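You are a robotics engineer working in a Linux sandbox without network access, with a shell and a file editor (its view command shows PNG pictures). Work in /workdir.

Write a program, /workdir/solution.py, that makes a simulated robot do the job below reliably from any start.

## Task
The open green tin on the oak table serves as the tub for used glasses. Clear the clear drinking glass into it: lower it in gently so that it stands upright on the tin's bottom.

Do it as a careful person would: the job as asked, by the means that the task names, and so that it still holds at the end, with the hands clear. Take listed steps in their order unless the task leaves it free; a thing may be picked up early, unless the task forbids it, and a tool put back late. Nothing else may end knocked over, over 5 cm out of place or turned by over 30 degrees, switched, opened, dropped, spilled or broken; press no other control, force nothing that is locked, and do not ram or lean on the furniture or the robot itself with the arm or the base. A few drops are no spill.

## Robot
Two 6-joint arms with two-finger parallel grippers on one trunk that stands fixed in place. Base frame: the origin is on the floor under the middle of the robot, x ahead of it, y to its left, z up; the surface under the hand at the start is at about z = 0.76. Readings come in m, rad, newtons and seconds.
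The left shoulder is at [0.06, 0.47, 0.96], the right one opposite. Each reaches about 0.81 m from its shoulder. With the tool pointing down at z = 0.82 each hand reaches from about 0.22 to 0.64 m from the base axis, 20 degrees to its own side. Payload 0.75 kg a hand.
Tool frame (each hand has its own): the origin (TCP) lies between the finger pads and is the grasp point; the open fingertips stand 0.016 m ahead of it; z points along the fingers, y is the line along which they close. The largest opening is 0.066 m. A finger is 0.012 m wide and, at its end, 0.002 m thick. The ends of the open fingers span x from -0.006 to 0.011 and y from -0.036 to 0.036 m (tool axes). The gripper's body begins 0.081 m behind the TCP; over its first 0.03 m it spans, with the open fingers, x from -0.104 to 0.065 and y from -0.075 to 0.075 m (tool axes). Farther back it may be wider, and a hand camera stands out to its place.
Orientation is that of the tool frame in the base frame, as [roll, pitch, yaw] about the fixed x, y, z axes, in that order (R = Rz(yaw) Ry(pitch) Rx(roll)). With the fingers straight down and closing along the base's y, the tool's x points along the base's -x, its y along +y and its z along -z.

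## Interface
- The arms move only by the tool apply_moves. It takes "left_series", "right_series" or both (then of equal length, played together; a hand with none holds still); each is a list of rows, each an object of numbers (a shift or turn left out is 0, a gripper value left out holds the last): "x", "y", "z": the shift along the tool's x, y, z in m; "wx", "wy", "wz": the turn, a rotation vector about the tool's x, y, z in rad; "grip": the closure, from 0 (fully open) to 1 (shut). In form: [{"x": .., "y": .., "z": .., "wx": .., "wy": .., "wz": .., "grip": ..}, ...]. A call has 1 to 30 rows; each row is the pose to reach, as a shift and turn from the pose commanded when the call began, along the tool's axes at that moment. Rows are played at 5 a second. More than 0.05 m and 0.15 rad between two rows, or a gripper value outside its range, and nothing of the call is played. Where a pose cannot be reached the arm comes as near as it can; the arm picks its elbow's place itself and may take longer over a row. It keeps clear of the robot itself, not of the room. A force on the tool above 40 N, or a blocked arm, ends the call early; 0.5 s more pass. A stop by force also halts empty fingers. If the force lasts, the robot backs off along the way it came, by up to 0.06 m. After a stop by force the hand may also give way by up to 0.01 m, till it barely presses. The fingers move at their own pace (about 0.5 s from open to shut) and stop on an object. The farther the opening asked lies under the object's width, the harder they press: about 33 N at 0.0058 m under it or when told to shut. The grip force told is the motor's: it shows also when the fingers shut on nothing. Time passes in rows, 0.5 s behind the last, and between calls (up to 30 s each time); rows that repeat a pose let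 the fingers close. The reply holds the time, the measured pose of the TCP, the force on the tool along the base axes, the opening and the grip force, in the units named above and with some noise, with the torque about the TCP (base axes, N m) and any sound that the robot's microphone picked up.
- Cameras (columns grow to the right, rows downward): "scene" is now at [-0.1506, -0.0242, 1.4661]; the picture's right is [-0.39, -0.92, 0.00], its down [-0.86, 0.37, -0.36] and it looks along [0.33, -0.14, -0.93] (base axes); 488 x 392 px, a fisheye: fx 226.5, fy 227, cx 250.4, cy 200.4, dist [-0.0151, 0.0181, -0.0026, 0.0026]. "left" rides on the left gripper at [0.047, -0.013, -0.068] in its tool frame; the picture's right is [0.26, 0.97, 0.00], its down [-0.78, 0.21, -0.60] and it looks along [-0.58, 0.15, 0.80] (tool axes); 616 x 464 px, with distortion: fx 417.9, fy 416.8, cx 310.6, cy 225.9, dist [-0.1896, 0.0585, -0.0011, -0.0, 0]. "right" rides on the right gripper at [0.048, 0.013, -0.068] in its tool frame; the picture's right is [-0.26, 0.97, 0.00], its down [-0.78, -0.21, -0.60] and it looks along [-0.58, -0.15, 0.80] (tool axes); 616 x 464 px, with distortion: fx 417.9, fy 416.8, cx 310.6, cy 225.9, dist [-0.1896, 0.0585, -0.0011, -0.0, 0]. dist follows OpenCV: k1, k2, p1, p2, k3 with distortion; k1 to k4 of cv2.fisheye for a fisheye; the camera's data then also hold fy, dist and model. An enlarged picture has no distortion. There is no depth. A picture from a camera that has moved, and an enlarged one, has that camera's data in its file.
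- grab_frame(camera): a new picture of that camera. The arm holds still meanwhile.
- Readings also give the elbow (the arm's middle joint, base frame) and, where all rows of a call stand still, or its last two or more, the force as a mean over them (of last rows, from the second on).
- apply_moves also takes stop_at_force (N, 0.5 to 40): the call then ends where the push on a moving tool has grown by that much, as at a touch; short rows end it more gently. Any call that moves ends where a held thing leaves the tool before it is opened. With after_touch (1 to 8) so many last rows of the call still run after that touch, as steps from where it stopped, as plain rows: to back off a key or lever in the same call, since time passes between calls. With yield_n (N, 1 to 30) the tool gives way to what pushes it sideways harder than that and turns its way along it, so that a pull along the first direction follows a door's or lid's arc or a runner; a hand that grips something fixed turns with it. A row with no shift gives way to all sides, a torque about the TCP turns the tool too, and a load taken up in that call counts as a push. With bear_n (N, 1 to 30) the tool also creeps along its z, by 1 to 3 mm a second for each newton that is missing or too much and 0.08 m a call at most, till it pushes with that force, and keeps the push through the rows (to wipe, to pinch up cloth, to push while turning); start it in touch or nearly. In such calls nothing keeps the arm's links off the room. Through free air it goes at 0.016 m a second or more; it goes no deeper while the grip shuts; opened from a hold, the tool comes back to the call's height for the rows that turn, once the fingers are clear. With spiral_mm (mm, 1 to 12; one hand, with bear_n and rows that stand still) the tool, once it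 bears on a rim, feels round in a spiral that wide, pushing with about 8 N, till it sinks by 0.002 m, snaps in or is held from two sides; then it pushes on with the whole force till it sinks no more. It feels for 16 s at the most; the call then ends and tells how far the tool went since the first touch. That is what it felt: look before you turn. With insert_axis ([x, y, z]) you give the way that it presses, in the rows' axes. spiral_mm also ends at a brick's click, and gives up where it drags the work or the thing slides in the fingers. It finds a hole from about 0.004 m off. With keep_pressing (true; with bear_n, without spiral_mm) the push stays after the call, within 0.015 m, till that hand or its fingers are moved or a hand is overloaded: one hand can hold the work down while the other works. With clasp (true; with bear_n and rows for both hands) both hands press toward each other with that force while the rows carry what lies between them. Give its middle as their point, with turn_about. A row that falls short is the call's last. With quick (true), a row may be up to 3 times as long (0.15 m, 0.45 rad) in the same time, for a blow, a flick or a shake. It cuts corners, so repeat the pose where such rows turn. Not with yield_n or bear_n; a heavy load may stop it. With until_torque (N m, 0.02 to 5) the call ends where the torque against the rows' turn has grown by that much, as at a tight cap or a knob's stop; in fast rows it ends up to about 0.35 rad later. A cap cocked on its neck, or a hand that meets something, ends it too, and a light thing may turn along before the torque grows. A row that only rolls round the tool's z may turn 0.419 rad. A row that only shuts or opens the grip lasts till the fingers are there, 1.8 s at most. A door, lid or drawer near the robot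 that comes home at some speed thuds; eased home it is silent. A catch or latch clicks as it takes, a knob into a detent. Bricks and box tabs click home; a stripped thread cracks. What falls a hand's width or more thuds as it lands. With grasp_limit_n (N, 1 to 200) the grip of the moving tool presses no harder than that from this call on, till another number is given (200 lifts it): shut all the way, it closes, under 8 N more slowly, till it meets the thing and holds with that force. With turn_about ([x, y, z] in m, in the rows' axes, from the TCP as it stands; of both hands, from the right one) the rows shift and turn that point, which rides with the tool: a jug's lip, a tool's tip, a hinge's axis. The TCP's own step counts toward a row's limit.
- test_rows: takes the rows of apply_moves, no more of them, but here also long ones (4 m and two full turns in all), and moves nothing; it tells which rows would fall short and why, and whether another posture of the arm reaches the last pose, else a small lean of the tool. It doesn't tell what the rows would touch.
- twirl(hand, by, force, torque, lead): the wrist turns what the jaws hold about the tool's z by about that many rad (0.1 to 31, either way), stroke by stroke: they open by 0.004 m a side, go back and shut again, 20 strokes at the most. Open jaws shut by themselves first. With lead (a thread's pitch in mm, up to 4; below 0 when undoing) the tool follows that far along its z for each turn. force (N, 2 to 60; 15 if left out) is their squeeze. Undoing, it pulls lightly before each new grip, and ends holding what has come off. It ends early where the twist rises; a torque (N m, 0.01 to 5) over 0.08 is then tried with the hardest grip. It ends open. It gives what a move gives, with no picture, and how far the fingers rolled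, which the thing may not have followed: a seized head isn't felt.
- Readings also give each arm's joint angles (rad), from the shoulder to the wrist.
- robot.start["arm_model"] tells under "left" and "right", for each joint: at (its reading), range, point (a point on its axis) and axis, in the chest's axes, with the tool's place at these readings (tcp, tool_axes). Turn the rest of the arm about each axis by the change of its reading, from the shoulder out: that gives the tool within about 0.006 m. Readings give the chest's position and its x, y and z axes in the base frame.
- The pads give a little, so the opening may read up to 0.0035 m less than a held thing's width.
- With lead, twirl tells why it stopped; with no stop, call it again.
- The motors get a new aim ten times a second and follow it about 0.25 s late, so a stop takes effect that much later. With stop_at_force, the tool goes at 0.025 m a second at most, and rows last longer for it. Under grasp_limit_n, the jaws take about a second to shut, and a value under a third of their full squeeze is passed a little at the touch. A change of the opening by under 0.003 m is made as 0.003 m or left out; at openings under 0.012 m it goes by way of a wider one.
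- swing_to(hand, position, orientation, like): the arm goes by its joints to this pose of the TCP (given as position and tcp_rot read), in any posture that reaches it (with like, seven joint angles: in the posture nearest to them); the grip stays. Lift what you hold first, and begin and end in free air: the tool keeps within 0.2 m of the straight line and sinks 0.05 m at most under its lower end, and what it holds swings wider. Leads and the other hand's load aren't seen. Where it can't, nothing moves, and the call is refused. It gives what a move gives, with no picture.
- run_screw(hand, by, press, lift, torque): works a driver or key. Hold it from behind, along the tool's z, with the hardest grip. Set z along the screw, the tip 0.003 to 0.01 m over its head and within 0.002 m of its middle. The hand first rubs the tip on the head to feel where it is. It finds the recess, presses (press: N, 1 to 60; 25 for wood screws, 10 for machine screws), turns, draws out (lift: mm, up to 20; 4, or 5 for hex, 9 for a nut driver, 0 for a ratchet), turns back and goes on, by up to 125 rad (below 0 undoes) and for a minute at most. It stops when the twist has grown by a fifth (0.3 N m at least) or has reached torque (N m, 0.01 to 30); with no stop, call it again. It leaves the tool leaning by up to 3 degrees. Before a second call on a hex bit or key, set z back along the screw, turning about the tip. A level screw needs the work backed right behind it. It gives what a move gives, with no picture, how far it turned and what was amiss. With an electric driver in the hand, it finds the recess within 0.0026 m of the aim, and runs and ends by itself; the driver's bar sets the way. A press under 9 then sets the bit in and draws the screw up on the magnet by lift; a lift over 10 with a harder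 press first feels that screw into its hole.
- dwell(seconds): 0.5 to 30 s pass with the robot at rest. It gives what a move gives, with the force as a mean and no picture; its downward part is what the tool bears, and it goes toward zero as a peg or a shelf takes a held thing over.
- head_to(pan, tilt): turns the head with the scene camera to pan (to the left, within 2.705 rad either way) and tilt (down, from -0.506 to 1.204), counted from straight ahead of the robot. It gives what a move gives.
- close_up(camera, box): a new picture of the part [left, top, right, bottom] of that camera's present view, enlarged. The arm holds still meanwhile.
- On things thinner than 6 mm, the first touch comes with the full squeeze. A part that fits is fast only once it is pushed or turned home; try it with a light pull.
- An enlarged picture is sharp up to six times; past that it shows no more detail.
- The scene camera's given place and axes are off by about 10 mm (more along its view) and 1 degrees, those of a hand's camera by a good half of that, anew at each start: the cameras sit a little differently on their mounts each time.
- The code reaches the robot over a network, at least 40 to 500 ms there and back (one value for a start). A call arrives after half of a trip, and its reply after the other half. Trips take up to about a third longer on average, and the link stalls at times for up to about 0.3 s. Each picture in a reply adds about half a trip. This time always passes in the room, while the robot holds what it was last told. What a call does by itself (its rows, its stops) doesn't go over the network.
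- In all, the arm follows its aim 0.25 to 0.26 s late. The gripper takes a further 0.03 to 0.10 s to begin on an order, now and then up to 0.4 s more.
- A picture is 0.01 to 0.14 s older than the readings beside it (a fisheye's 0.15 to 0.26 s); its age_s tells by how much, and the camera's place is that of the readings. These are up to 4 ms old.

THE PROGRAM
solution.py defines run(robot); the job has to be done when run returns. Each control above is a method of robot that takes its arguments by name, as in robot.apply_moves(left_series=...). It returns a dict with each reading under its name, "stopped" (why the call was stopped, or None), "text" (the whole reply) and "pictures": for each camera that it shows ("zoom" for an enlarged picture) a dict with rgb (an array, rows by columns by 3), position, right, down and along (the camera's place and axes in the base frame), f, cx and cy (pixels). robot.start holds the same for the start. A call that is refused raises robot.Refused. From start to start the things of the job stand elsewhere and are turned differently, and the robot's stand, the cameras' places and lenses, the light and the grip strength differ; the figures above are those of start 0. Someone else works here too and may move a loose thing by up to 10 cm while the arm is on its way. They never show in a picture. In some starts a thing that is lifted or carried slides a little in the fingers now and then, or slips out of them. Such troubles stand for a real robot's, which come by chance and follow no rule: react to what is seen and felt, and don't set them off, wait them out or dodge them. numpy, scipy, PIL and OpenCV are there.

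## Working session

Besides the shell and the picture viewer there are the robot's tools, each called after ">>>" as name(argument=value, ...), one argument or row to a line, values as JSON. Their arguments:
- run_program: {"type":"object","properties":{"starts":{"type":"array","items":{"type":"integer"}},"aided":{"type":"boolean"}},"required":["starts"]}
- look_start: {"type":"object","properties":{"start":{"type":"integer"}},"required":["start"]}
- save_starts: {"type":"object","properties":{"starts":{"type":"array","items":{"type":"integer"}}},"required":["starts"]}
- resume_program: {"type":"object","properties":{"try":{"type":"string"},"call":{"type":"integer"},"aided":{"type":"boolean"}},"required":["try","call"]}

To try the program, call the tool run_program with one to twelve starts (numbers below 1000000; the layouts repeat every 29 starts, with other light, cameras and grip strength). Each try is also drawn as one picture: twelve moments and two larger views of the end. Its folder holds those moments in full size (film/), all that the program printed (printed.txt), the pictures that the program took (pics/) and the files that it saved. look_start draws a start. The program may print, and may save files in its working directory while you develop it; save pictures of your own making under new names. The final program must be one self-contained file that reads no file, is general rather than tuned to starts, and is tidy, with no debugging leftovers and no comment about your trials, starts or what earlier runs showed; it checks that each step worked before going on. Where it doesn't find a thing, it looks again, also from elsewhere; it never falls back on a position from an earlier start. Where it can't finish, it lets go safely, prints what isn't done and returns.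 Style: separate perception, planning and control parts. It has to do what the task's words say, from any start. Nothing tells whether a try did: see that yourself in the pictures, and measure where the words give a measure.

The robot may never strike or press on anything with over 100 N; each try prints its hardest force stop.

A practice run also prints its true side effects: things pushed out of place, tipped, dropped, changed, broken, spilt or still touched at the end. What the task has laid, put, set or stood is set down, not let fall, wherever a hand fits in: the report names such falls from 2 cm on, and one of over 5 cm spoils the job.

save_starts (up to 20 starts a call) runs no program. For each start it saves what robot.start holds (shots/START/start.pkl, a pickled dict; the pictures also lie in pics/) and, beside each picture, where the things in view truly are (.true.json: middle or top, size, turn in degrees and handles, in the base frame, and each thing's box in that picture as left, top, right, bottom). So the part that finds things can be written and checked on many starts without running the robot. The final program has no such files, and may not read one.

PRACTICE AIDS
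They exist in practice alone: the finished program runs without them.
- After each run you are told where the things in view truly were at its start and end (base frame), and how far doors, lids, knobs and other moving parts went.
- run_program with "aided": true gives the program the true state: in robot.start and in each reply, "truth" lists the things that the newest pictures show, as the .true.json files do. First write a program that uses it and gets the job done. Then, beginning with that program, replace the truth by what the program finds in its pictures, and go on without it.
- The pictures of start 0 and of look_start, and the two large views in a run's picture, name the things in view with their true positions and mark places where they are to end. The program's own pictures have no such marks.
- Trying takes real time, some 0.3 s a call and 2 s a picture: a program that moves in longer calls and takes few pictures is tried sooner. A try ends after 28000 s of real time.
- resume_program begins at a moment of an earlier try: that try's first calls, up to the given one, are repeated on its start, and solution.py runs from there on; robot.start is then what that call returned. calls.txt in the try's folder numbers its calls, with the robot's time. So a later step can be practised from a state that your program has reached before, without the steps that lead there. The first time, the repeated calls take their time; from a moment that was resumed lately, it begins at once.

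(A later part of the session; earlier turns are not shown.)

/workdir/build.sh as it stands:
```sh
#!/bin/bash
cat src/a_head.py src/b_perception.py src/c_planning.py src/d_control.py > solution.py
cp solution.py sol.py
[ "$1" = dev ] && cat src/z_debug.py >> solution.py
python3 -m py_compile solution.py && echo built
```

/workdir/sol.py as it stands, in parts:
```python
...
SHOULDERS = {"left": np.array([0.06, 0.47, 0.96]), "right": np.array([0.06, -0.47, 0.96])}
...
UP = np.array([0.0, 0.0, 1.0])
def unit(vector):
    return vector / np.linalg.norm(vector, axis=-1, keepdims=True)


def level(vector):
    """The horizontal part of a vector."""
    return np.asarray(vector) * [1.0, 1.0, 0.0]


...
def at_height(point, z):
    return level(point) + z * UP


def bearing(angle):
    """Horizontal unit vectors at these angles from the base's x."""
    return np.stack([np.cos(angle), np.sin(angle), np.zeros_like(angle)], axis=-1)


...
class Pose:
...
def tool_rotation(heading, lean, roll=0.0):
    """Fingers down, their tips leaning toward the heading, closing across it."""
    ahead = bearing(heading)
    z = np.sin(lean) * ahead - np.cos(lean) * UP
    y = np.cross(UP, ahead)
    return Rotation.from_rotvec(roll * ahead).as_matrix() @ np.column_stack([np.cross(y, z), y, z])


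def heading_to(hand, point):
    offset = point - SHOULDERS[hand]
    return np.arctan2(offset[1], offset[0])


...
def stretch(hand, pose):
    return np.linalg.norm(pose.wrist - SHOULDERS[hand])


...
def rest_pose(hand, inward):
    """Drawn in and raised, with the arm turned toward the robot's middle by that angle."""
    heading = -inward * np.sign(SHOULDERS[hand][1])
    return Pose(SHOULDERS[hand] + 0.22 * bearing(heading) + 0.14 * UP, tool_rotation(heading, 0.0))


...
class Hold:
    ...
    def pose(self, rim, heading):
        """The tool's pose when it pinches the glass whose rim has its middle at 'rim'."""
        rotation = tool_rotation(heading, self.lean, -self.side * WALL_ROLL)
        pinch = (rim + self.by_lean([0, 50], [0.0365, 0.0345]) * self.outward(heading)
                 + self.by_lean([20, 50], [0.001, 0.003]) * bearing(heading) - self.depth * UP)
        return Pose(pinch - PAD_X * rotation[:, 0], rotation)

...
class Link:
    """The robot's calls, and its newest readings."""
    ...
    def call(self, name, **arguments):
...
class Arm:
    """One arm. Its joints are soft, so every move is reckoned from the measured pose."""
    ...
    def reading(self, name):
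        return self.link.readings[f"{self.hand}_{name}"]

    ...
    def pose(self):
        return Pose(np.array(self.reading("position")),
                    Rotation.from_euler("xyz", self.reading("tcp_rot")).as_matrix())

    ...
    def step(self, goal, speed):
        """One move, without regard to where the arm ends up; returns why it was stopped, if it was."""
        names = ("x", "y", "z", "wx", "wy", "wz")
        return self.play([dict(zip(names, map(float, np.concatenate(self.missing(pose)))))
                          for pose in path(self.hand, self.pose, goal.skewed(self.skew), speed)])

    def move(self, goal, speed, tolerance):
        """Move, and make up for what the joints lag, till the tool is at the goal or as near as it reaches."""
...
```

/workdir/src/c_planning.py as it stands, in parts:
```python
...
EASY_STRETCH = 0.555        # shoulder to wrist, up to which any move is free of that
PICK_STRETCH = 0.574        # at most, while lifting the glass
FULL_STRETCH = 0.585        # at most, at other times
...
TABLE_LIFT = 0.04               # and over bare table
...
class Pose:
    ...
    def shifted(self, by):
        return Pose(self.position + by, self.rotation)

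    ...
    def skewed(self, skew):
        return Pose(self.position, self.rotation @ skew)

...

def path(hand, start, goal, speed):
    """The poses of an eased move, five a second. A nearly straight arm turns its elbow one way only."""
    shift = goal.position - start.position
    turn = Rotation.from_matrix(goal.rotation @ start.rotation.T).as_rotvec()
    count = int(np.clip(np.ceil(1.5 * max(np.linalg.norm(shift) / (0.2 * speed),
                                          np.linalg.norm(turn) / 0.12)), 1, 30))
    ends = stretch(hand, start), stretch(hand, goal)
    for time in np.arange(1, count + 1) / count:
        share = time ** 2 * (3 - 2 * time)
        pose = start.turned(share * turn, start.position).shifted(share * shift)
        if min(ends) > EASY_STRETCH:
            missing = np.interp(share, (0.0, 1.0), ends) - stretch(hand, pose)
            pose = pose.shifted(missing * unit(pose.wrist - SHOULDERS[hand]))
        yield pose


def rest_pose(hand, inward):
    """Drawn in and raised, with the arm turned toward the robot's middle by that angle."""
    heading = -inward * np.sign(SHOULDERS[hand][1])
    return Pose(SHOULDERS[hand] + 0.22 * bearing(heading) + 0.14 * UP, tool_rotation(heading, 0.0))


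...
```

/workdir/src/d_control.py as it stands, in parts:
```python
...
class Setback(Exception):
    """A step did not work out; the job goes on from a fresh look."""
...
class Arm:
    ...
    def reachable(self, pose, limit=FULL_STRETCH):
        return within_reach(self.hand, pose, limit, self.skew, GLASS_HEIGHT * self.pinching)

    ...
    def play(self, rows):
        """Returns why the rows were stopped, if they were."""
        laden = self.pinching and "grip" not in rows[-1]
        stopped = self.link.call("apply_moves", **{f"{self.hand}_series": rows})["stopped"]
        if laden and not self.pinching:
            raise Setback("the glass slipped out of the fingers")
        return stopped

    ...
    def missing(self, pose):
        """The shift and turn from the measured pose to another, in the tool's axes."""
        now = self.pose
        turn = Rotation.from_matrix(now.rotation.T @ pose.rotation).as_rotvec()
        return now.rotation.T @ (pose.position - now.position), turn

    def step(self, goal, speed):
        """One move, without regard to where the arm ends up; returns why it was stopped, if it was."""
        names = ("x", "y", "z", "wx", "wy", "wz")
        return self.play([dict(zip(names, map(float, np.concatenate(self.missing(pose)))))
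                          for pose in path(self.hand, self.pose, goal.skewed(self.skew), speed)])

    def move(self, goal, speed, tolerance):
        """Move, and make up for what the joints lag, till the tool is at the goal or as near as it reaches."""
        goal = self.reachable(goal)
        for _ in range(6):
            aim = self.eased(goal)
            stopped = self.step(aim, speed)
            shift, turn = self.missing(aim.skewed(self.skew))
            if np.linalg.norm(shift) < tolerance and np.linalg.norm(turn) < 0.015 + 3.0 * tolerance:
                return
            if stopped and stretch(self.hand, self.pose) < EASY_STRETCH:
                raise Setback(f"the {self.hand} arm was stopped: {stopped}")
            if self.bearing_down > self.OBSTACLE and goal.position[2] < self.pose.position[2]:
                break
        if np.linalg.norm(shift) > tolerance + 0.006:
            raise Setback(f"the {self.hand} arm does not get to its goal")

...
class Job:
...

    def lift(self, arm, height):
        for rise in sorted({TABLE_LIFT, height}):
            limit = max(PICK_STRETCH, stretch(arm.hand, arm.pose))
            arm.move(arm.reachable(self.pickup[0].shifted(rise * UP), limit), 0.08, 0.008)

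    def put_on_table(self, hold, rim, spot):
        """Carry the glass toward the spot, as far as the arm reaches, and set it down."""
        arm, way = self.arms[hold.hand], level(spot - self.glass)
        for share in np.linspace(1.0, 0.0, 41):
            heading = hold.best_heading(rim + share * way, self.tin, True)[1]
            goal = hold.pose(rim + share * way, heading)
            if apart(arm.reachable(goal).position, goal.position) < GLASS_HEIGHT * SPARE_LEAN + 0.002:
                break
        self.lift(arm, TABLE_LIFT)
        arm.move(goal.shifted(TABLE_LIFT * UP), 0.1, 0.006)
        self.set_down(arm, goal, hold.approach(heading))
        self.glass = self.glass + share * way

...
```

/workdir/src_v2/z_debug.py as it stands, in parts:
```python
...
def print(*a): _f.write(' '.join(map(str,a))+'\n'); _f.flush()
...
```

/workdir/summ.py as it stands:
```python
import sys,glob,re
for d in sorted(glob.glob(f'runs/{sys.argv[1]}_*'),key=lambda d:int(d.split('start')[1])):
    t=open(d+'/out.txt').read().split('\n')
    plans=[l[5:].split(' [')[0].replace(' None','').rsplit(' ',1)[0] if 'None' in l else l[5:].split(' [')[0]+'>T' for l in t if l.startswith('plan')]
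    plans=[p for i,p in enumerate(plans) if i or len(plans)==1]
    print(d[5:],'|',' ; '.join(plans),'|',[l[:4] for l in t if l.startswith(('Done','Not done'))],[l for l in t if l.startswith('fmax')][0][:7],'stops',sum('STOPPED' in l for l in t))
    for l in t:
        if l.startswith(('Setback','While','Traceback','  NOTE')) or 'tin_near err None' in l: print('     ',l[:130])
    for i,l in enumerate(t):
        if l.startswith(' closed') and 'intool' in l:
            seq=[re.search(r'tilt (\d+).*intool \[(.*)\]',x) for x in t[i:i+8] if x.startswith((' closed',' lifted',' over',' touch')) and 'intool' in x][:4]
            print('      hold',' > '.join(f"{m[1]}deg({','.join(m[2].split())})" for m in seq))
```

```bash
cd /workdir && ./build.sh && cat > exp3.py <<'E'

def run(robot):
    link=Link(robot); f=open('out.txt','w')
    spot=np.array([0.61,0.03,0.93])
    for hand in ('left','right'):
        arm=Arm(link,hand); other=Arm(link,'right' if hand=='left' else 'left')
        other.move(rest_pose(other.hand,0.0),0.24,0.03)
        h=heading_to(hand,spot); R=tool_rotation(h,np.radians(48))
        def at(s,z):
            dz=z+0.2*np.cos(np.radians(48))-0.96
            w=SHOULDERS[hand]+np.sqrt(s*s-dz*dz)*bearing(h)+dz*UP
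            return Pose(w+0.2*R[:,2],R)
        def go(*steps):
            p=arm.pose; rad=unit(level(p.wrist-SHOULDERS[hand])); tot=np.zeros(3); rows=[]
            for dr,dz in steps:
                tot=tot+p.rotation.T@(dr*rad+dz*UP); rows.append(dict(zip('xyz',map(float,tot))))
            return bool(link.call('apply_moves',**{hand+'_series':rows})['stopped'])
        arm.step(at(0.5,1.0),0.2)
        for s in (0.56,0.568,0.576,0.584):
            for name,steps in (('A',[(-0.04,0.01)]),('B',[(-0.013,0.004)]*3),('C',[(-0.004,0.001)]*10)):
                for _ in range(2): arm.step(at(s-0.02,0.93),0.1)
                for _ in range(2): arm.step(at(s,0.89),0.05)
                s0=stretch(hand,arm.pose); z0=arm.pose.position[2]
                st=go(*[(0,0.012)]*6)
                s1=stretch(hand,arm.pose); z1=arm.pose.position[2]; F1=np.linalg.norm(arm.reading('contact_force'))
                st2=go(*steps)
                print(hand,name,'s %.3f hoist %s s %.3f dz %.0f F %.0f | retract %s s %.3f dz %.0f F %.0f'%(s0,'STOP' if st else 'ok',s1,1000*(z1-z0),F1,'STOP' if st2 else 'ok',stretch(hand,arm.pose),1000*(arm.pose.position[2]-z1),np.linalg.norm(arm.reading('contact_force'))),file=f,flush=True)
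        arm.step(at(0.5,1.0),0.2)
E
cat sol.py exp3.py > solution.py
```

```text
built
```

>>> run_program(
  starts=[2,31,15,43],
  aided=true,
)

```text
start 2: the program ran to its end; ended at 219 s after 150 calls; force stops 6, the hardest at 40 N; side effects: none; picture: runs/017_start2/film.png
truly, at the start (base frame, m): tumbler middle [0.705, -0.156, 0.806], turned 67.0 degrees; games tin middle [0.683, 0.189, 0.802], turned 144.0 degrees
truly, at the end (base frame, m): tumbler middle [0.705, -0.156, 0.806], turned 67.0 degrees; games tin middle [0.683, 0.189, 0.802], turned 144.0 degrees; right table drawer middle [0.76, -0.25, 0.65], slid to 0.0 (shut 0.0, open 0.33)
truly, parts that move: right table drawer slides from 0 (shut) to 330 (open) mm: 0 at the start, 0 to 0 on the way, 0 at the end

start 31: the program ran to its end; ended at 243 s after 150 calls; force stops 4, the hardest at 40 N; side effects: none; picture: runs/017_start31/film.png
truly, at the start (base frame, m): tumbler middle [0.705, -0.156, 0.806], turned 67.0 degrees; games tin middle [0.683, 0.189, 0.802], turned 144.0 degrees
truly, at the end (base frame, m): tumbler middle [0.705, -0.156, 0.806], turned 67.0 degrees; games tin middle [0.683, 0.189, 0.802], turned 144.0 degrees; right table drawer middle [0.76, -0.25, 0.65], slid to 0.0 (shut 0.0, open 0.33)
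truly, parts that move: right table drawer slides from 0 (shut) to 330 (open) mm: 0 at the start, 0 to 0 on the way, 0 at the end

start 15: the program ran to its end; ended at 230 s after 150 calls; force stops 0; side effects: none; picture: runs/017_start15/film.png
truly, at the start (base frame, m): tumbler middle [0.675, -0.151, 0.806], turned 40.0 degrees; games tin middle [0.681, 0.223, 0.802], turned 129.0 degrees
truly, at the end (base frame, m): tumbler middle [0.675, -0.151, 0.806], turned 40.0 degrees; games tin middle [0.681, 0.223, 0.802], turned 129.0 degrees
truly, parts that move: right table drawer slides from 0 (shut) to 330 (open) mm: 0 at the start, 0 to 0 on the way, 0 at the end

start 43: the program ran to its end; ended at 233 s after 150 calls; force stops 1, the hardest at 40 N; side effects: none; picture: runs/017_start43/film.png
truly, at the start (base frame, m): tumbler middle [0.656, -0.142, 0.806], turned 3.0 degrees; games tin middle [0.681, 0.235, 0.802], turned -137.0 degrees
truly, at the end (base frame, m): tumbler middle [0.656, -0.142, 0.806], turned 3.0 degrees; games tin middle [0.681, 0.235, 0.802], turned -137.0 degrees
truly, parts that move: remote louder key slides from 0 (shut) to 2 (open) mm: -0 at the start, -0 to -0 on the way, -0 at the end; left table drawer slides from 0 (shut) to 330 (open) mm: 0 at the start, 0 to 0 on the way, 0 at the end; remote channel key slides from 0 (shut) to 2 (open) mm: -0 at the start, -0 to -0 on the way, -0 at the end; remote quieter key slides from 0 (shut) to 2 (open) mm: -0 at the start, -0 to -0 on the way, -0 at the end; right table drawer slides from 0 (shut) to 330 (open) mm: 0 at the start, 0 to 0 on the way, 0 at the end
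```

```bash
cd /workdir && for d in runs/017_*; do echo $d; cat $d/out.txt | sed 's/hoist //; s/retract //'; done
```

```text
runs/017_start15
left A s 0.561 ok s 0.573 dz 39 F 9 | ok s 0.539 dz 18 F 25
left B s 0.562 ok s 0.572 dz 37 F 9 | ok s 0.539 dz 21 F 27
left C s 0.562 ok s 0.575 dz 38 F 9 | ok s 0.539 dz 16 F 27
left A s 0.570 ok s 0.580 dz 40 F 9 | ok s 0.548 dz 19 F 27
left B s 0.569 ok s 0.579 dz 38 F 10 | ok s 0.547 dz 20 F 29
left C s 0.569 ok s 0.578 dz 49 F 9 | ok s 0.542 dz 17 F 29
left A s 0.577 ok s 0.588 dz 37 F 8 | ok s 0.555 dz 21 F 28
left B s 0.576 ok s 0.589 dz 42 F 10 | ok s 0.556 dz 16 F 31
left C s 0.577 ok s 0.588 dz 39 F 8 | ok s 0.552 dz 19 F 30
left A s 0.585 ok s 0.597 dz 55 F 19 | ok s 0.563 dz 3 F 31
left B s 0.585 ok s 0.596 dz 49 F 14 | ok s 0.562 dz 10 F 31
left C s 0.584 ok s 0.595 dz 47 F 12 | ok s 0.559 dz 9 F 32
right A s 0.560 ok s 0.571 dz 42 F 8 | ok s 0.538 dz 19 F 23
right B s 0.561 ok s 0.572 dz 40 F 9 | ok s 0.537 dz 19 F 24
right C s 0.561 ok s 0.573 dz 39 F 8 | ok s 0.538 dz 16 F 24
right A s 0.568 ok s 0.581 dz 39 F 8 | ok s 0.545 dz 17 F 25
right B s 0.569 ok s 0.580 dz 39 F 7 | ok s 0.546 dz 20 F 26
right C s 0.570 ok s 0.580 dz 41 F 8 | ok s 0.545 dz 17 F 26
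right A s 0.577 ok s 0.589 dz 42 F 9 | ok s 0.556 dz 16 F 25
right B s 0.577 ok s 0.588 dz 38 F 8 | ok s 0.553 dz 19 F 26
right C s 0.578 ok s 0.588 dz 39 F 8 | ok s 0.553 dz 17 F 27
right A s 0.585 ok s 0.596 dz 53 F 14 | ok s 0.562 dz 6 F 26
right B s 0.585 ok s 0.596 dz 52 F 14 | ok s 0.563 dz 6 F 28
right C s 0.585 ok s 0.597 dz 62 F 22 | ok s 0.560 dz -6 F 29
runs/017_start2
left A s 0.559 ok s 0.571 dz 37 F 9 | ok s 0.537 dz 17 F 31
left B s 0.561 ok s 0.573 dz 36 F 9 | ok s 0.540 dz 21 F 30
left C s 0.560 ok s 0.572 dz 37 F 10 | ok s 0.537 dz 18 F 29
left A s 0.569 ok s 0.580 dz 35 F 10 | ok s 0.545 dz 19 F 30
left B s 0.569 ok s 0.580 dz 36 F 10 | ok s 0.546 dz 21 F 31
left C s 0.569 ok s 0.579 dz 36 F 10 | ok s 0.544 dz 18 F 31
left A s 0.577 ok s 0.588 dz 35 F 10 | ok s 0.554 dz 20 F 30
left B s 0.577 ok s 0.589 dz 36 F 10 | STOP s 0.584 dz 16 F 34
left C s 0.576 ok s 0.589 dz 35 F 9 | STOP s 0.585 dz 14 F 34
left A s 0.584 ok s 0.596 dz 45 F 16 | ok s 0.562 dz 8 F 32
left B s 0.585 ok s 0.595 dz 35 F 10 | STOP s 0.591 dz 17 F 38
left C s 0.585 ok s 0.597 dz 43 F 14 | STOP s 0.594 dz 8 F 38
right A s 0.561 ok s 0.574 dz 40 F 11 | ok s 0.540 dz 19 F 27
right B s 0.561 ok s 0.572 dz 39 F 11 | ok s 0.539 dz 20 F 29
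right C s 0.561 ok s 0.573 dz 41 F 11 | ok s 0.537 dz 18 F 28
right A s 0.569 ok s 0.580 dz 38 F 11 | ok s 0.546 dz 20 F 28
right B s 0.569 ok s 0.580 dz 37 F 9 | ok s 0.547 dz 21 F 30
right C s 0.569 ok s 0.579 dz 37 F 11 | ok s 0.544 dz 19 F 29
right A s 0.577 ok s 0.589 dz 38 F 11 | ok s 0.555 dz 20 F 29
right B s 0.577 ok s 0.588 dz 39 F 11 | ok s 0.555 dz 22 F 32
right C s 0.577 ok s 0.589 dz 38 F 11 | ok s 0.553 dz 18 F 32
right A s 0.585 ok s 0.596 dz 49 F 16 | ok s 0.562 dz 9 F 31
right B s 0.586 ok s 0.596 dz 44 F 13 | ok s 0.562 dz 15 F 34
right C s 0.585 ok s 0.595 dz 43 F 11 | STOP s 0.593 dz 11 F 38
runs/017_start31
left A s 0.560 ok s 0.572 dz 36 F 10 | ok s 0.537 dz 19 F 28
left B s 0.561 ok s 0.573 dz 37 F 10 | ok s 0.541 dz 21 F 30
left C s 0.561 ok s 0.572 dz 35 F 10 | ok s 0.537 dz 18 F 30
left A s 0.568 ok s 0.580 dz 37 F 10 | ok s 0.547 dz 19 F 28
left B s 0.569 ok s 0.581 dz 36 F 11 | ok s 0.547 dz 20 F 31
left C s 0.568 ok s 0.579 dz 35 F 11 | ok s 0.544 dz 18 F 31
left A s 0.577 ok s 0.588 dz 35 F 9 | ok s 0.554 dz 20 F 30
left B s 0.577 ok s 0.589 dz 37 F 9 | ok s 0.555 dz 20 F 34
left C s 0.577 ok s 0.589 dz 35 F 10 | STOP s 0.587 dz 16 F 37
left A s 0.585 ok s 0.597 dz 45 F 16 | ok s 0.563 dz 10 F 32
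left B s 0.585 ok s 0.596 dz 39 F 11 | STOP s 0.591 dz 12 F 38
left C s 0.584 ok s 0.596 dz 41 F 13 | STOP s 0.594 dz 9 F 39
right A s 0.560 ok s 0.572 dz 38 F 10 | ok s 0.539 dz 20 F 27
right B s 0.562 ok s 0.572 dz 40 F 11 | ok s 0.539 dz 20 F 27
right C s 0.561 ok s 0.571 dz 39 F 11 | ok s 0.537 dz 19 F 29
right A s 0.569 ok s 0.582 dz 39 F 10 | ok s 0.549 dz 20 F 28
right B s 0.569 ok s 0.580 dz 39 F 11 | ok s 0.547 dz 20 F 30
right C s 0.569 ok s 0.581 dz 38 F 11 | ok s 0.545 dz 18 F 31
right A s 0.577 ok s 0.588 dz 38 F 10 | ok s 0.554 dz 20 F 28
right B s 0.576 ok s 0.588 dz 38 F 11 | ok s 0.554 dz 21 F 31
right C s 0.577 ok s 0.588 dz 38 F 9 | ok s 0.553 dz 18 F 32
right A s 0.585 ok s 0.596 dz 47 F 17 | ok s 0.562 dz 10 F 30
right B s 0.586 ok s 0.595 dz 41 F 11 | ok s 0.562 dz 15 F 33
right C s 0.585 ok s 0.596 dz 49 F 18 | STOP s 0.592 dz 0 F 27
runs/017_start43
left A s 0.561 ok s 0.574 dz 38 F 9 | ok s 0.541 dz 19 F 26
left B s 0.561 ok s 0.573 dz 37 F 9 | ok s 0.540 dz 20 F 28
left C s 0.561 ok s 0.574 dz 37 F 8 | ok s 0.540 dz 18 F 28
left A s 0.570 ok s 0.581 dz 38 F 9 | ok s 0.546 dz 17 F 26
left B s 0.569 ok s 0.581 dz 42 F 8 | ok s 0.546 dz 18 F 28
left C s 0.569 ok s 0.580 dz 36 F 8 | ok s 0.544 dz 18 F 28
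left A s 0.577 ok s 0.586 dz 35 F 8 | ok s 0.553 dz 19 F 27
left B s 0.577 ok s 0.590 dz 42 F 9 | ok s 0.557 dz 14 F 30
left C s 0.576 ok s 0.588 dz 35 F 9 | ok s 0.552 dz 17 F 30
left A s 0.585 ok s 0.598 dz 56 F 20 | ok s 0.565 dz -1 F 30
left B s 0.585 ok s 0.597 dz 45 F 10 | ok s 0.561 dz 10 F 30
left C s 0.584 ok s 0.595 dz 40 F 8 | ok s 0.560 dz 15 F 31
right A s 0.561 ok s 0.573 dz 36 F 9 | ok s 0.539 dz 17 F 27
right B s 0.560 ok s 0.570 dz 38 F 10 | ok s 0.537 dz 20 F 28
right C s 0.562 ok s 0.574 dz 37 F 10 | ok s 0.538 dz 18 F 29
right A s 0.569 ok s 0.580 dz 37 F 8 | ok s 0.544 dz 16 F 28
right B s 0.569 ok s 0.581 dz 36 F 9 | ok s 0.548 dz 22 F 31
right C s 0.569 ok s 0.581 dz 37 F 11 | ok s 0.545 dz 18 F 31
right A s 0.577 ok s 0.589 dz 33 F 10 | ok s 0.552 dz 20 F 29
right B s 0.577 ok s 0.588 dz 34 F 10 | ok s 0.555 dz 20 F 33
right C s 0.578 ok s 0.589 dz 38 F 9 | ok s 0.552 dz 18 F 32
right A s 0.585 ok s 0.595 dz 38 F 9 | ok s 0.561 dz 16 F 33
right B s 0.585 ok s 0.595 dz 35 F 10 | ok s 0.561 dz 21 F 33
right C s 0.585 ok s 0.599 dz 46 F 14 | STOP s 0.594 dz 4 F 20
```

```bash
cd /workdir && cp -r src src_v3 && python3 - <<'P'
import re
p='src/c_planning.py'; s=open(p).read()
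s=s.replace('''PICK_STRETCH = 0.574        # at most, while lifting the glass''','''PICK_STRETCH = 0.577        # at most, where the glass is taken''')
old=s[s.index('def path(hand'):s.index('def rest_pose')]
new='''def path(start, goal, speed):
    """The poses of an eased move, five a second."""
    shift = goal.position - start.position
    turn = Rotation.from_matrix(goal.rotation @ start.rotation.T).as_rotvec()
    count = int(np.clip(np.ceil(1.5 * max(np.linalg.norm(shift) / (0.2 * speed),
                                          np.linalg.norm(turn) / 0.12)), 1, 30))
    times = np.arange(1, count + 1) / count
    return [start.turned(share * turn, start.position).shifted(share * shift)
            for share in times ** 2 * (3 - 2 * times)]


'''
s=s.replace(old,new)
open(p,'w').write(s)
p='src/d_control.py'; s=open(p).read()
old=s[s.index('    def step(self'):s.index('    def move(self')]
new='''    def follow(self, poses):
        """Play the poses, reckoned from the measured one; returns why they were stopped, if they were."""
        names = ("x", "y", "z", "wx", "wy", "wz")
        return self.play([dict(zip(names, map(float, np.concatenate(self.missing(pose))))) for pose in poses])

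    def step(self, goal, speed):
        """One move, without regard to where the arm ends up."""
        return self.follow(path(self.pose, goal.skewed(self.skew), speed))

    def hoist(self, z):
        """Straight up, with no other correction, which keeps a nearly straight arm's friction balanced."""
        for _ in range(4):
            now = self.pose
            rise = z - now.position[2] + 0.025 * (self.bearing_down > -4.0)     # the shoulder's slack
            if now.position[2] > z - 0.01:
                return
            self.follow([now.shifted(up * UP) for up in np.linspace(0.0, rise, int(rise / 0.012) + 2)[1:]])
        raise Setback(f"the {self.hand} arm does not rise")

    def draw_in(self, rotation):
        """Bend a nearly straight elbow in one brisk row, before its friction can trip the force stop."""
        for _ in range(3):
            now = self.pose
            if stretch(self.hand, now) < EASY_STRETCH + 0.005:
                return
            turn = Rotation.from_matrix(rotation @ self.skew @ now.rotation.T).as_rotvec()
            turned = now.turned(turn * min(1.0, 0.1 / (np.linalg.norm(turn) + 1e-9)), now.position)
            excess = np.clip(stretch(self.hand, turned) - EASY_STRETCH + 0.01, 0.0, 0.045)
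            self.follow([turned.shifted(0.01 * UP - excess * unit(level(now.wrist - SHOULDERS[self.hand])))])

'''
s=s.replace(old,new)
old=s[s.index('    def lift(self'):s.index('    def put_on_table')]
new='''    def lift(self, arm, height):
        """Raise the glass off its place and on to that height above it."""
        pinch = self.pickup[0]
        arm.hoist(pinch.position[2] + TABLE_LIFT)
        arm.draw_in(pinch.rotation)
        if height > TABLE_LIFT:
            arm.move(Pose(at_height(arm.pose.position, pinch.position[2] + height), pinch.rotation), 0.08, 0.008)

'''
s=s.replace(old,new)
open(p,'w').write(s)
P
./build.sh dev
```

```text
built
```

```bash
cd /workdir && python3 - <<'P'
p='src/d_control.py'; s=open(p).read()
s=s.replace("0.025 * (self.bearing_down > -4.0)     #","0.033 * (self.bearing_down > -4.0)     #")
s=s.replace('''            arm.move(Pose(at_height(arm.pose.position, pinch.position[2] + height), pinch.rotation), 0.08, 0.008)
''','''            raised = Pose(at_height(arm.pose.position, pinch.position[2] + height), pinch.rotation)
            arm.move(arm.reachable(raised, EASY_STRETCH + 0.005), 0.08, 0.008)
''')
open(p,'w').write(s)
P
./build.sh dev
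```

```text
built
```

>>> run_program(
  starts=[2,31,60,14,43,15,44,73],
  aided=true,
)

```text
start 2: the program ran to its end; ended at 405 s after 363 calls; force stops 20, the hardest at 40 N; side effects: none; picture: runs/018_start2/film.png
truly, at the start (base frame, m): tumbler middle [0.705, -0.156, 0.806], turned 67.0 degrees; games tin middle [0.683, 0.189, 0.802], turned 144.0 degrees
truly, at the end (base frame, m): tumbler middle [0.783, -0.227, 0.806], turned 49.0 degrees; games tin middle [0.683, 0.189, 0.802], turned 144.0 degrees
truly, parts that move: right table drawer slides from 0 (shut) to 330 (open) mm: 0 at the start, 0 to 0 on the way, 0 at the end

start 31: the program ran to its end; ended at 250 s after 191 calls; force stops 8, the hardest at 40 N; side effects: none; picture: runs/018_start31/film.png
truly, at the start (base frame, m): tumbler middle [0.705, -0.156, 0.806], turned 67.0 degrees; games tin middle [0.683, 0.189, 0.802], turned 144.0 degrees
truly, at the end (base frame, m): tumbler middle [0.664, 0.201, 0.81], turned 49.0 degrees; games tin middle [0.683, 0.189, 0.802], turned 144.0 degrees
truly, parts that move: right table drawer slides from 0 (shut) to 330 (open) mm: 0 at the start, 0 to 0 on the way, 0 at the end; remote power key slides from 0 (shut) to 2 (open) mm: -0 at the start, -0 to -0 on the way, -0 at the end; remote louder key slides from 0 (shut) to 2 (open) mm: -0 at the start, -0 to -0 on the way, -0 at the end; remote channel key slides from 0 (shut) to 2 (open) mm: -0 at the start, -0 to -0 on the way, -0 at the end; remote quieter key slides from 0 (shut) to 2 (open) mm: -0 at the start, -0 to -0 on the way, -0 at the end; remote mute key slides from 0 (shut) to 2 (open) mm: -0 at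 the start, -0 to -0 on the way, -0 at the end; left table drawer slides from 0 (shut) to 330 (open) mm: 0 at the start, 0 to 0 on the way, 0 at the end

start 60: the program ran to its end; ended at 247 s after 217 calls; force stops 7, the hardest at 40 N; side effects: none; picture: runs/018_start60/film.png
truly, at the start (base frame, m): tumbler middle [0.705, -0.156, 0.806], turned 67.0 degrees; games tin middle [0.683, 0.189, 0.802], turned 144.0 degrees
truly, at the end (base frame, m): tumbler middle [0.659, 0.188, 0.81], turned 53.0 degrees; games tin middle [0.683, 0.189, 0.802], turned 144.0 degrees
truly, parts that move: right table drawer slides from 0 (shut) to 330 (open) mm: 0 at the start, 0 to 0 on the way, 0 at the end; remote louder key slides from 0 (shut) to 2 (open) mm: -0 at the start, -0 to -0 on the way, -0 at the end; remote channel key slides from 0 (shut) to 2 (open) mm: -0 at the start, -0 to -0 on the way, -0 at the end; remote quieter key slides from 0 (shut) to 2 (open) mm: -0 at the start, -0 to -0 on the way, -0 at the end; remote mute key slides from 0 (shut) to 2 (open) mm: -0 at the start, -0 to -0 on the way, -0 at the end; left table drawer slides from 0 (shut) to 330 (open) mm: 0 at the start, 0 to 0 on the way, 0 at the end; remote power key slides from 0 (shut) to 2 (open) mm: -0 at the start, -0 to -0 on the way, -0 at the end

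start 14: the program ran to its end; ended at 148 s after 109 calls; force stops 0; side effects: none; picture: runs/018_start14/film.png
truly, at the start (base frame, m): tumbler middle [0.656, -0.142, 0.806], turned 3.0 degrees; games tin middle [0.681, 0.235, 0.802], turned -137.0 degrees
truly, at the end (base frame, m): tumbler middle [0.664, 0.233, 0.81], turned 33.0 degrees; games tin middle [0.681, 0.235, 0.802], turned -137.0 degrees
truly, parts that move: remote power key slides from 0 (shut) to 2 (open) mm: -0 at the start, -0 to -0 on the way, -0 at the end; right table drawer slides from 0 (shut) to 330 (open) mm: 0 at the start, 0 to 0 on the way, 0 at the end; remote louder key slides from 0 (shut) to 2 (open) mm: -0 at the start, -0 to -0 on the way, -0 at the end; left table drawer slides from 0 (shut) to 330 (open) mm: 0 at the start, 0 to 0 on the way, 0 at the end; remote channel key slides from 0 (shut) to 2 (open) mm: -0 at the start, -0 to -0 on the way, -0 at the end; remote quieter key slides from 0 (shut) to 2 (open) mm: -0 at the start, -0 to -0 on the way, -0 at the end; remote mute key slides from 0 (shut) to 2 (open) mm: -0 at the start, -0 to -0 on the way, -0 at the end

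start 43: the program ran to its end; ended at 244 s after 199 calls; force stops 6, the hardest at 40 N; side effects: none; picture: runs/018_start43/film.png
truly, at the start (base frame, m): tumbler middle [0.656, -0.142, 0.806], turned 3.0 degrees; games tin middle [0.681, 0.235, 0.802], turned -137.0 degrees
truly, at the end (base frame, m): tumbler middle [0.66, 0.24, 0.81], turned -1.0 degrees; games tin middle [0.681, 0.235, 0.802], turned -137.0 degrees
truly, parts that move: remote power key slides from 0 (shut) to 2 (open) mm: -0 at the start, -0 to -0 on the way, -0 at the end; right table drawer slides from 0 (shut) to 330 (open) mm: 0 at the start, 0 to 0 on the way, 0 at the end; remote louder key slides from 0 (shut) to 2 (open) mm: -0 at the start, -0 to -0 on the way, -0 at the end; remote channel key slides from 0 (shut) to 2 (open) mm: -0 at the start, -0 to -0 on the way, -0 at the end; remote quieter key slides from 0 (shut) to 2 (open) mm: -0 at the start, -0 to -0 on the way, -0 at the end; left table drawer slides from 0 (shut) to 330 (open) mm: 0 at the start, 0 to 0 on the way, 0 at the end; remote mute key slides from 0 (shut) to 2 (open) mm: -0 at the start, -0 to -0 on the way, -0 at the end

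start 15: the program ran to its end; ended at 173 s after 141 calls; force stops 0; side effects: none; picture: runs/018_start15/film.png
truly, at the start (base frame, m): tumbler middle [0.675, -0.151, 0.806], turned 40.0 degrees; games tin middle [0.681, 0.223, 0.802], turned 129.0 degrees
truly, at the end (base frame, m): tumbler middle [0.68, 0.239, 0.81], turned 24.0 degrees; games tin middle [0.681, 0.223, 0.802], turned 129.0 degrees
truly, parts that move: remote power key slides from 0 (shut) to 2 (open) mm: -0 at the start, -0 to -0 on the way, -0 at the end; right table drawer slides from 0 (shut) to 330 (open) mm: 0 at the start, 0 to 0 on the way, 0 at the end; remote louder key slides from 0 (shut) to 2 (open) mm: -0 at the start, -0 to -0 on the way, -0 at the end; remote quieter key slides from 0 (shut) to 2 (open) mm: -0 at the start, -0 to -0 on the way, -0 at the end; left table drawer slides from 0 (shut) to 330 (open) mm: 0 at the start, 0 to 0 on the way, 0 at the end; remote channel key slides from 0 (shut) to 2 (open) mm: -0 at the start, -0 to -0 on the way, -0 at the end; remote mute key slides from 0 (shut) to 2 (open) mm: -0 at the start, -0 to -0 on the way, -0 at the end

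start 44: the program ran to its end; ended at 132 s after 122 calls; force stops 2, the hardest at 40 N; side effects: none; picture: runs/018_start44/film.png
truly, at the start (base frame, m): tumbler middle [0.675, -0.151, 0.806], turned 40.0 degrees; games tin middle [0.681, 0.223, 0.802], turned 129.0 degrees
truly, at the end (base frame, m): tumbler middle [0.663, 0.236, 0.81], turned 46.0 degrees; games tin middle [0.681, 0.223, 0.802], turned 129.0 degrees
truly, parts that move: remote power key slides from 0 (shut) to 2 (open) mm: -0 at the start, -0 to -0 on the way, -0 at the end; right table drawer slides from 0 (shut) to 330 (open) mm: 0 at the start, 0 to 0 on the way, 0 at the end; remote louder key slides from 0 (shut) to 2 (open) mm: -0 at the start, -0 to -0 on the way, -0 at the end; remote quieter key slides from 0 (shut) to 2 (open) mm: -0 at the start, -0 to -0 on the way, -0 at the end; remote channel key slides from 0 (shut) to 2 (open) mm: -0 at the start, -0 to -0 on the way, -0 at the end; remote mute key slides from 0 (shut) to 2 (open) mm: -0 at the start, -0 to -0 on the way, -0 at the end; left table drawer slides from 0 (shut) to 330 (open) mm: 0 at the start, 0 to 0 on the way, 0 at the end

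start 73: the program ran to its end; ended at 626 s after 594 calls; force stops 0; side effects: none; picture: runs/018_start73/film.png
truly, at the start (base frame, m): tumbler middle [0.675, -0.151, 0.806], turned 40.0 degrees; games tin middle [0.681, 0.223, 0.802], turned 129.0 degrees
truly, at the end (base frame, m): tumbler middle [0.675, -0.151, 0.806], turned 40.0 degrees; games tin middle [0.681, 0.223, 0.802], turned 129.0 degrees
```

```bash
cd /workdir && python3 summ.py 018; for s in 2 73; do cut -c1-150 runs/018_start$s/out.txt | grep -v STOPPED | head -42; done
```

```text
018_start2 | right 50.0 -1>T ; right 57.5 -1>T ; right 57.5 1>T ; right 57.5 -1>T ; right 57.5 1>T ; right 57.5 -1>T ; right 57.5 1>T ; right 57.5 -1>T ; right 57.5 1>T ; right 57.5 -1>T | ['Not '] fmax 37 stops 20
      Setback: the glass is no longer where it was seen.
      Setback: the right arm does not rise.
      Setback: the right arm does not rise.
      Setback: the right arm does not rise.
      Setback: the right arm does not rise.
      Setback: the right arm does not rise.
      Setback: the right arm does not rise.
      Setback: the right arm does not rise.
      Setback: the right arm does not rise.
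      Setback: the right arm does not rise.
      hold 5deg(46,7,23) > 6deg(46,16,40) > 6deg(41,9,40)
      hold 6deg(48,-53,18) > 3deg(43,-51,26) > 8deg(43,-55,27)
      hold 4deg(45,6,22) > 1deg(42,15,38) > 12deg(35,8,41)
      hold 13deg(43,-57,24) > 3deg(43,-52,26) > 13deg(41,-58,26)
      hold 4deg(47,7,30) > 4deg(48,16,40) > 6deg(43,8,39)
      hold 3deg(50,-52,18) > 6deg(46,-50,30) > 3deg(47,-53,28)
      hold 5deg(45,8,28) > 5deg(43,17,37) > 8deg(39,11,39)
      hold 4deg(48,-50,15) > 5deg(44,-49,25) > 7deg(43,-53,24)
      hold 4deg(45,9,25) > 6deg(44,19,43) > 4deg(42,11,41)
018_start14 | right 42.5 -1>T ; left 35.0 1 | ['Done'] fmax 39 stops 0
      hold 3deg(28,35,26) > 4deg(26,37,27) > 9deg(29,43,25) > 9deg(28,43,24)
      hold 4deg(26,-43,21) > 7deg(22,-43,23) > 6deg(23,-41,24) > 7deg(23,-45,23)
018_start15 | right 42.5 -1>T ; right 40.0 -1>T ; left 40.0 1 ; left 32.5 -1 | ['Done'] fmax 32 stops 1
      Setback: the glass is no longer where it was seen.
      Setback: the glass slipped out of the fingers.
      hold 3deg(26,32,31) > 3deg(26,32,32) > 7deg(25,30,33) > 9deg(23,30,32)
      hold 2deg(32,-35,29)
      hold 6deg(18,33,30) > 9deg(15,34,32) > 8deg(14,33,31) > 8deg(15,32,31)
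018_start31 | right 50.0 -1>T ; left 42.5 -1 ; left 45.0 1 ; left 37.5 -1 | ['Done'] fmax 37 stops 8
      Setback: the left arm does not rise.
      Setback: the left arm does not rise.
      hold 2deg(31,15,30) > 4deg(30,14,33) > 6deg(29,14,32) > 6deg(29,14,32)
      hold 2deg(29,16,31) > 5deg(24,23,35)
      hold 3deg(37,-52,19) > 9deg(34,-46,22)
      hold 2deg(22,18,31) > 7deg(17,22,34) > 7deg(19,22,32)
018_start43 | right 42.5 -1>T ; left 35.0 1 ; left 57.5 1 ; right 45.0 -1>T ; left 35.0 -1 | ['Done'] fmax 38 stops 6
      Setback: the glass is no longer where it was seen.
      Setback: the left arm does not rise.
      hold 4deg(27,36,26) > 5deg(27,37,26) > 9deg(28,42,25) > 9deg(28,44,25)
      hold 5deg(42,-51,18) > 2deg(36,-45,29)
      hold 3deg(31,41,25) > 4deg(30,41,26) > 9deg(28,43,25) > 10deg(27,44,25)
      hold 4deg(20,26,29) > 8deg(15,27,32) > 9deg(17,28,30) > 9deg(14,25,30)
018_start44 | right 42.5 -1>T ; right 40.0 -1>T ; left 40.0 1 | ['Done'] fmax 32 stops 2
      Setback: the glass is no longer where it was seen.
      hold 1deg(26,29,28) > 3deg(24,30,26) > 8deg(25,29,28) > 10deg(22,30,27)
      hold 3deg(29,-36,28) > 5deg(27,-35,30) > 4deg(29,-36,31)
018_start60 | right 50.0 -1>T ; right 50.0 -1>T ; right 47.5 -1>T ; left 45.0 -1 ; right 45.0 -1>T ; right 52.5 -1>T ; left 42.5 -1 | ['Done'] fmax 37 stops 7
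      Setback: the hand and the scene camera do not see the tin alike.
      Setback: the hand and the scene camera do not see the tin alike.
      Setback: the glass is no longer where it was seen.
      Setback: the glass slipped out of the fingers.
      hold 3deg(31,15,28) > 1deg(28,16,33) > 7deg(29,14,32) > 7deg(27,14,31)
      hold 3deg(30,14,30)
      hold 2deg(33,14,34) > 4deg(28,14,36) > 8deg(29,13,35) > 8deg(28,14,35)
      hold 3deg(28,17,33) > 6deg(25,20,34)
018_start73 |  | ['Not '] fmax 14 stops 0
        tin_near err None
        tin_near err None
        tin_near err None
        tin_near err None
        tin_near err None
        tin_near err None
        tin_near err None
        tin_near err None
        tin_near err None
        tin_near err None
        tin_near err None
      Setback: the tin is not to be seen.
        tin_near err None
        tin_near err None
        tin_near err None
        tin_near err None
        tin_near err None
        tin_near err None
        tin_near err None
        tin_near err None
        tin_near err None
        tin_near err None
        tin_near err None
      Setback: the tin is not to be seen.
        tin_near err None
        tin_near err None
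        tin_near err None
        tin_near err None
        tin_near err None
        tin_near err None
        tin_near err None
        tin_near err None
        tin_near err None
        tin_near err None
      Setback: the tin is not to be seen.
        tin_near err None
        tin_near err None
        tin_near err None
        tin_near err None
        tin_near err None
        tin_near err None
        tin_near err None
        tin_near err None
        tin_near err None
        tin_near err None
        tin_near err None
      Setback: the tin is not to be seen.
        tin_near err None
        tin_near err None
        tin_near err None
        tin_near err None
        tin_near err None
        tin_near err None
        tin_near err None
        tin_near err None
        tin_near err None
        tin_near err None
        tin_near err None
      Setback: the tin is not to be seen.
        tin_near err None
        tin_near err None
        tin_near err None
        tin_near err None
        tin_near err None
        tin_near err None
        tin_near err None
        tin_near err None
        tin_near err None
        tin_near err None
        tin_near err None
      Setback: the tin is not to be seen.
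        tin_near err None
        tin_near err None
        tin_near err None
        tin_near err None
        tin_near err None
        tin_near err None
        tin_near err None
        tin_near err None
        tin_near err None
        tin_near err None
        tin_near err None
      Setback: the tin is not to be seen.
        tin_near err None
        tin_near err None
        tin_near err None
        tin_near err None
        tin_near err None
        tin_near err None
        tin_near err None
        tin_near err None
        tin_near err None
        tin_near err None
        tin_near err None
      Setback: the tin is not to be seen.
        tin_near err None
        tin_near err None
        tin_near err None
        tin_near err None
        tin_near err None
        tin_near err None
        tin_near err None
        tin_near err None
        tin_near err None
        tin_near err None
        tin_near err None
      Setback: the tin is not to be seen.
        tin_near err None
        tin_near err None
        tin_near err None
        tin_near err None
        tin_near err None
        tin_near err None
        tin_near err None
        tin_near err None
        tin_near err None
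        tin_near err None
        tin_near err None
      Setback: the tin is not to be seen.
        tin_near err None
        tin_near err None
        tin_near err None
        tin_near err None
        tin_near err None
        tin_near err None
        tin_near err None
        tin_near err None
        tin_near err None
        tin_near err None
        tin_near err None
        tin_near err None
      Setback: the tin is not to be seen.
survey t 7.4 glass [ 713 -124  852] err [ 8 32  0] tin [685 221 845] err [ 2 32  0] tilt 0
plan right 55.0 -1 [623  41 760] left
  locate [686 206 840] err [ 3 17 -5] skew [ 5.7  1.3 -2. ] off [-4 -5  1] 0.76
align shift [  0 -16  13] tin err [ 3 17  0]
survey t 14.6 glass [ 714 -140  852] err [ 9 16  0] tin [686 206 845] err [ 3 17  0] tilt 0
plan right 50.0 -1 [620  49 760] left
  locate [ 699 -146  852] err [-6 10  0] skew [ 4.9 -2.3 -2.6] off [-2  6  4] 0.76
  locate [ 762 -147  854] err [-5 13  2] skew [ 4.2 -2.5 -3. ] off [-2  6  5] 0.77
Setback: the glass is no longer where it was seen.
  truth {'name': 'tumbler', 'centre': [0.767, -0.16, 0.806], 'size': [0.08, 0.078, 0.092], 'yaw': 67.0, 'tilt': 0, 'foot_top_z': [0.76, 0.852]}
survey t 33.5 glass [ 777 -143  852] err [10 17  0] tin [686 206 845] err [ 3 17  0] tilt 0
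plan right 57.5 -1 [623  39 760] left
  locate [ 760 -143  855] err [-7 17  3] skew [ 4.2 -1.8 -3.4] off [-2  6  5] 0.77
  locate [ 761 -147  855] err [-6 13  3] skew [ 3.8 -2.3 -3.5] off [-2  6  5] 0.77
 preclose t48.5 gap 0.066 F 12.3 tcp [ 772 -182  856] str 0.585 | glass [ 767 -160  806] tilt 0 foot 0.76 intool [47 17 23]
 closed t50.1 gap 0.0081 F 9.0 tcp [ 771 -177  859] str 0.586 | glass [ 770 -164  809] tilt 5 foot 0.758 intool [46  7 23]
  hold lean 57.5
Setback: the right arm does not rise.
  truth {'name': 'tumbler', 'centre': [0.755, -0.167, 0.81], 'size': [0.08, 0.078, 0.092], 'yaw': 50.0, 'tilt': 6, 'foot_top_z': [0.759, 0.862]}
 over t56.7 gap 0.0039 F -0.8 tcp [ 756 -187  870] str 0.589 | glass [ 755 -167  810] tilt 6 foot 0.759 intool [46 16 40]
 touch left 0.0076 t62.3 gap 0.004 F 7.4 tcp [ 757 -190  863] str 0.572 | glass [ 769 -171  809] tilt 6 foot 0.758 intool [41  9 40]
 released t67.0 gap 0.0417 F -14.7 tcp [ 727 -198  905] str 0.543 | glass [ 771 -169  806] tilt 0 foot 0.76 intool [65  5 91]
survey t 74.0 glass [ 781 -152  852] err [10 17  0] tin [686 206 845] err [ 3 17  0] tilt 0
plan right 57.5 1 [621  39 760] left
  locate [ 763 -152  855] err [-8 17  3] skew [ 4.4 -2.  -3.4] off [-2  6  5] 0.77
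  locate [ 765 -156  852] err [-6 13  0] skew [ 4.3  0.1 -4. ] off [-2  6  5] 0.77
 preclose t88.6 gap 0.0657 F 9.0 tcp [ 744 -127  853] str 0.587 | glass [ 771 -169  806] tilt 0 foot 0.76 intool [ 52 -42  14]
 closed t90.1 gap 0.0066 F 4.7 tcp [ 743 -124  853] str 0.587 | glass [ 781 -169  809] tilt 6 foot 0.758 intool [ 48 -53  18]
  hold lean 57.5
Setback: the right arm does not rise.
  truth {'name': 'tumbler', 'centre': [0.76, -0.172, 0.811], 'size': [0.08, 0.078, 0.092], 'yaw': 59.0, 'tilt': 3, 'foot_top_z': [0.763, 0.859]}
 over t96.8 gap 0.0045 F 0.3 tcp [ 725 -132  859] str 0.590 | glass [ 760 -172  811] tilt 3 foot 0.762 intool [ 43 -51  26]
 touch left 0.0013 t102.4 gap 0.0044 F 9.9 tcp [ 727 -133  855] str 0.573 | glass [ 771 -174  810] tilt 8 foot 0.757 intool [ 43 -55  27]
 released t106.9 gap 0.042 F -11.3 tcp [ 707 -160  896] str 0.546 | glass [ 774 -171  806] tilt 0 foot 0.76 intool [ 64 -43  82]
survey t 113.9 glass [ 783 -154  852] err [ 9 17  0] tin [686 206 845] err [ 3 17  0] tilt 0
plan right 57.5 -1 [623  38 760] left
  locate [ 767 -155  855] err [-7 16  3] skew [ 4.4 -2.  -3.2] off [-2  6  5] 0.77
  locate [ 767 -158  855] err [-7 13  3] skew [ 3.7 -2.4 -3.4] off [-2  6  5] 0.77
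 preclose t128.6 gap 0.066 F 0.7 tcp [ 776 -193  856] str 0.586 | glass [ 774 -171  806] tilt 0 foot 0.76 intool [46 17 24]
 closed t130.1 gap 0.0089 F 4.7 tcp [ 775 -187  858] str 0.586 | glass [ 773 -176  808] tilt 4 foot 0.759 intool [45  6 22]
  hold lean 57.5
Setback: the right arm does not rise.
  tin_near err None
  tin_near err None
  tin_near err None
  tin_near err None
  tin_near err None
  tin_near err None
  tin_near err None
  tin_near err None
  tin_near err None
  tin_near err None
  tin_near err None
Setback: the tin is not to be seen.
  truth {'name': 'tumbler', 'centre': [0.675, -0.151, 0.806], 'size': [0.08, 0.078, 0.092], 'yaw': 40.0, 'tilt': 0, 'foot_top_z': [0.76, 0.852]}
  tin_near err None
  tin_near err None
  tin_near err None
  tin_near err None
  tin_near err None
  tin_near err None
  tin_near err None
  tin_near err None
  tin_near err None
  tin_near err None
  tin_near err None
Setback: the tin is not to be seen.
  truth {'name': 'tumbler', 'centre': [0.675, -0.151, 0.806], 'size': [0.08, 0.078, 0.092], 'yaw': 40.0, 'tilt': 0, 'foot_top_z': [0.76, 0.852]}
  tin_near err None
  tin_near err None
  tin_near err None
  tin_near err None
  tin_near err None
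  tin_near err None
  tin_near err None
  tin_near err None
  tin_near err None
  tin_near err None
Setback: the tin is not to be seen.
  truth {'name': 'tumbler', 'centre': [0.675, -0.151, 0.806], 'size': [0.08, 0.078, 0.092], 'yaw': 40.0, 'tilt': 0, 'foot_top_z': [0.76, 0.852]}
  tin_near err None
  tin_near err None
  tin_near err None
  tin_near err None
```

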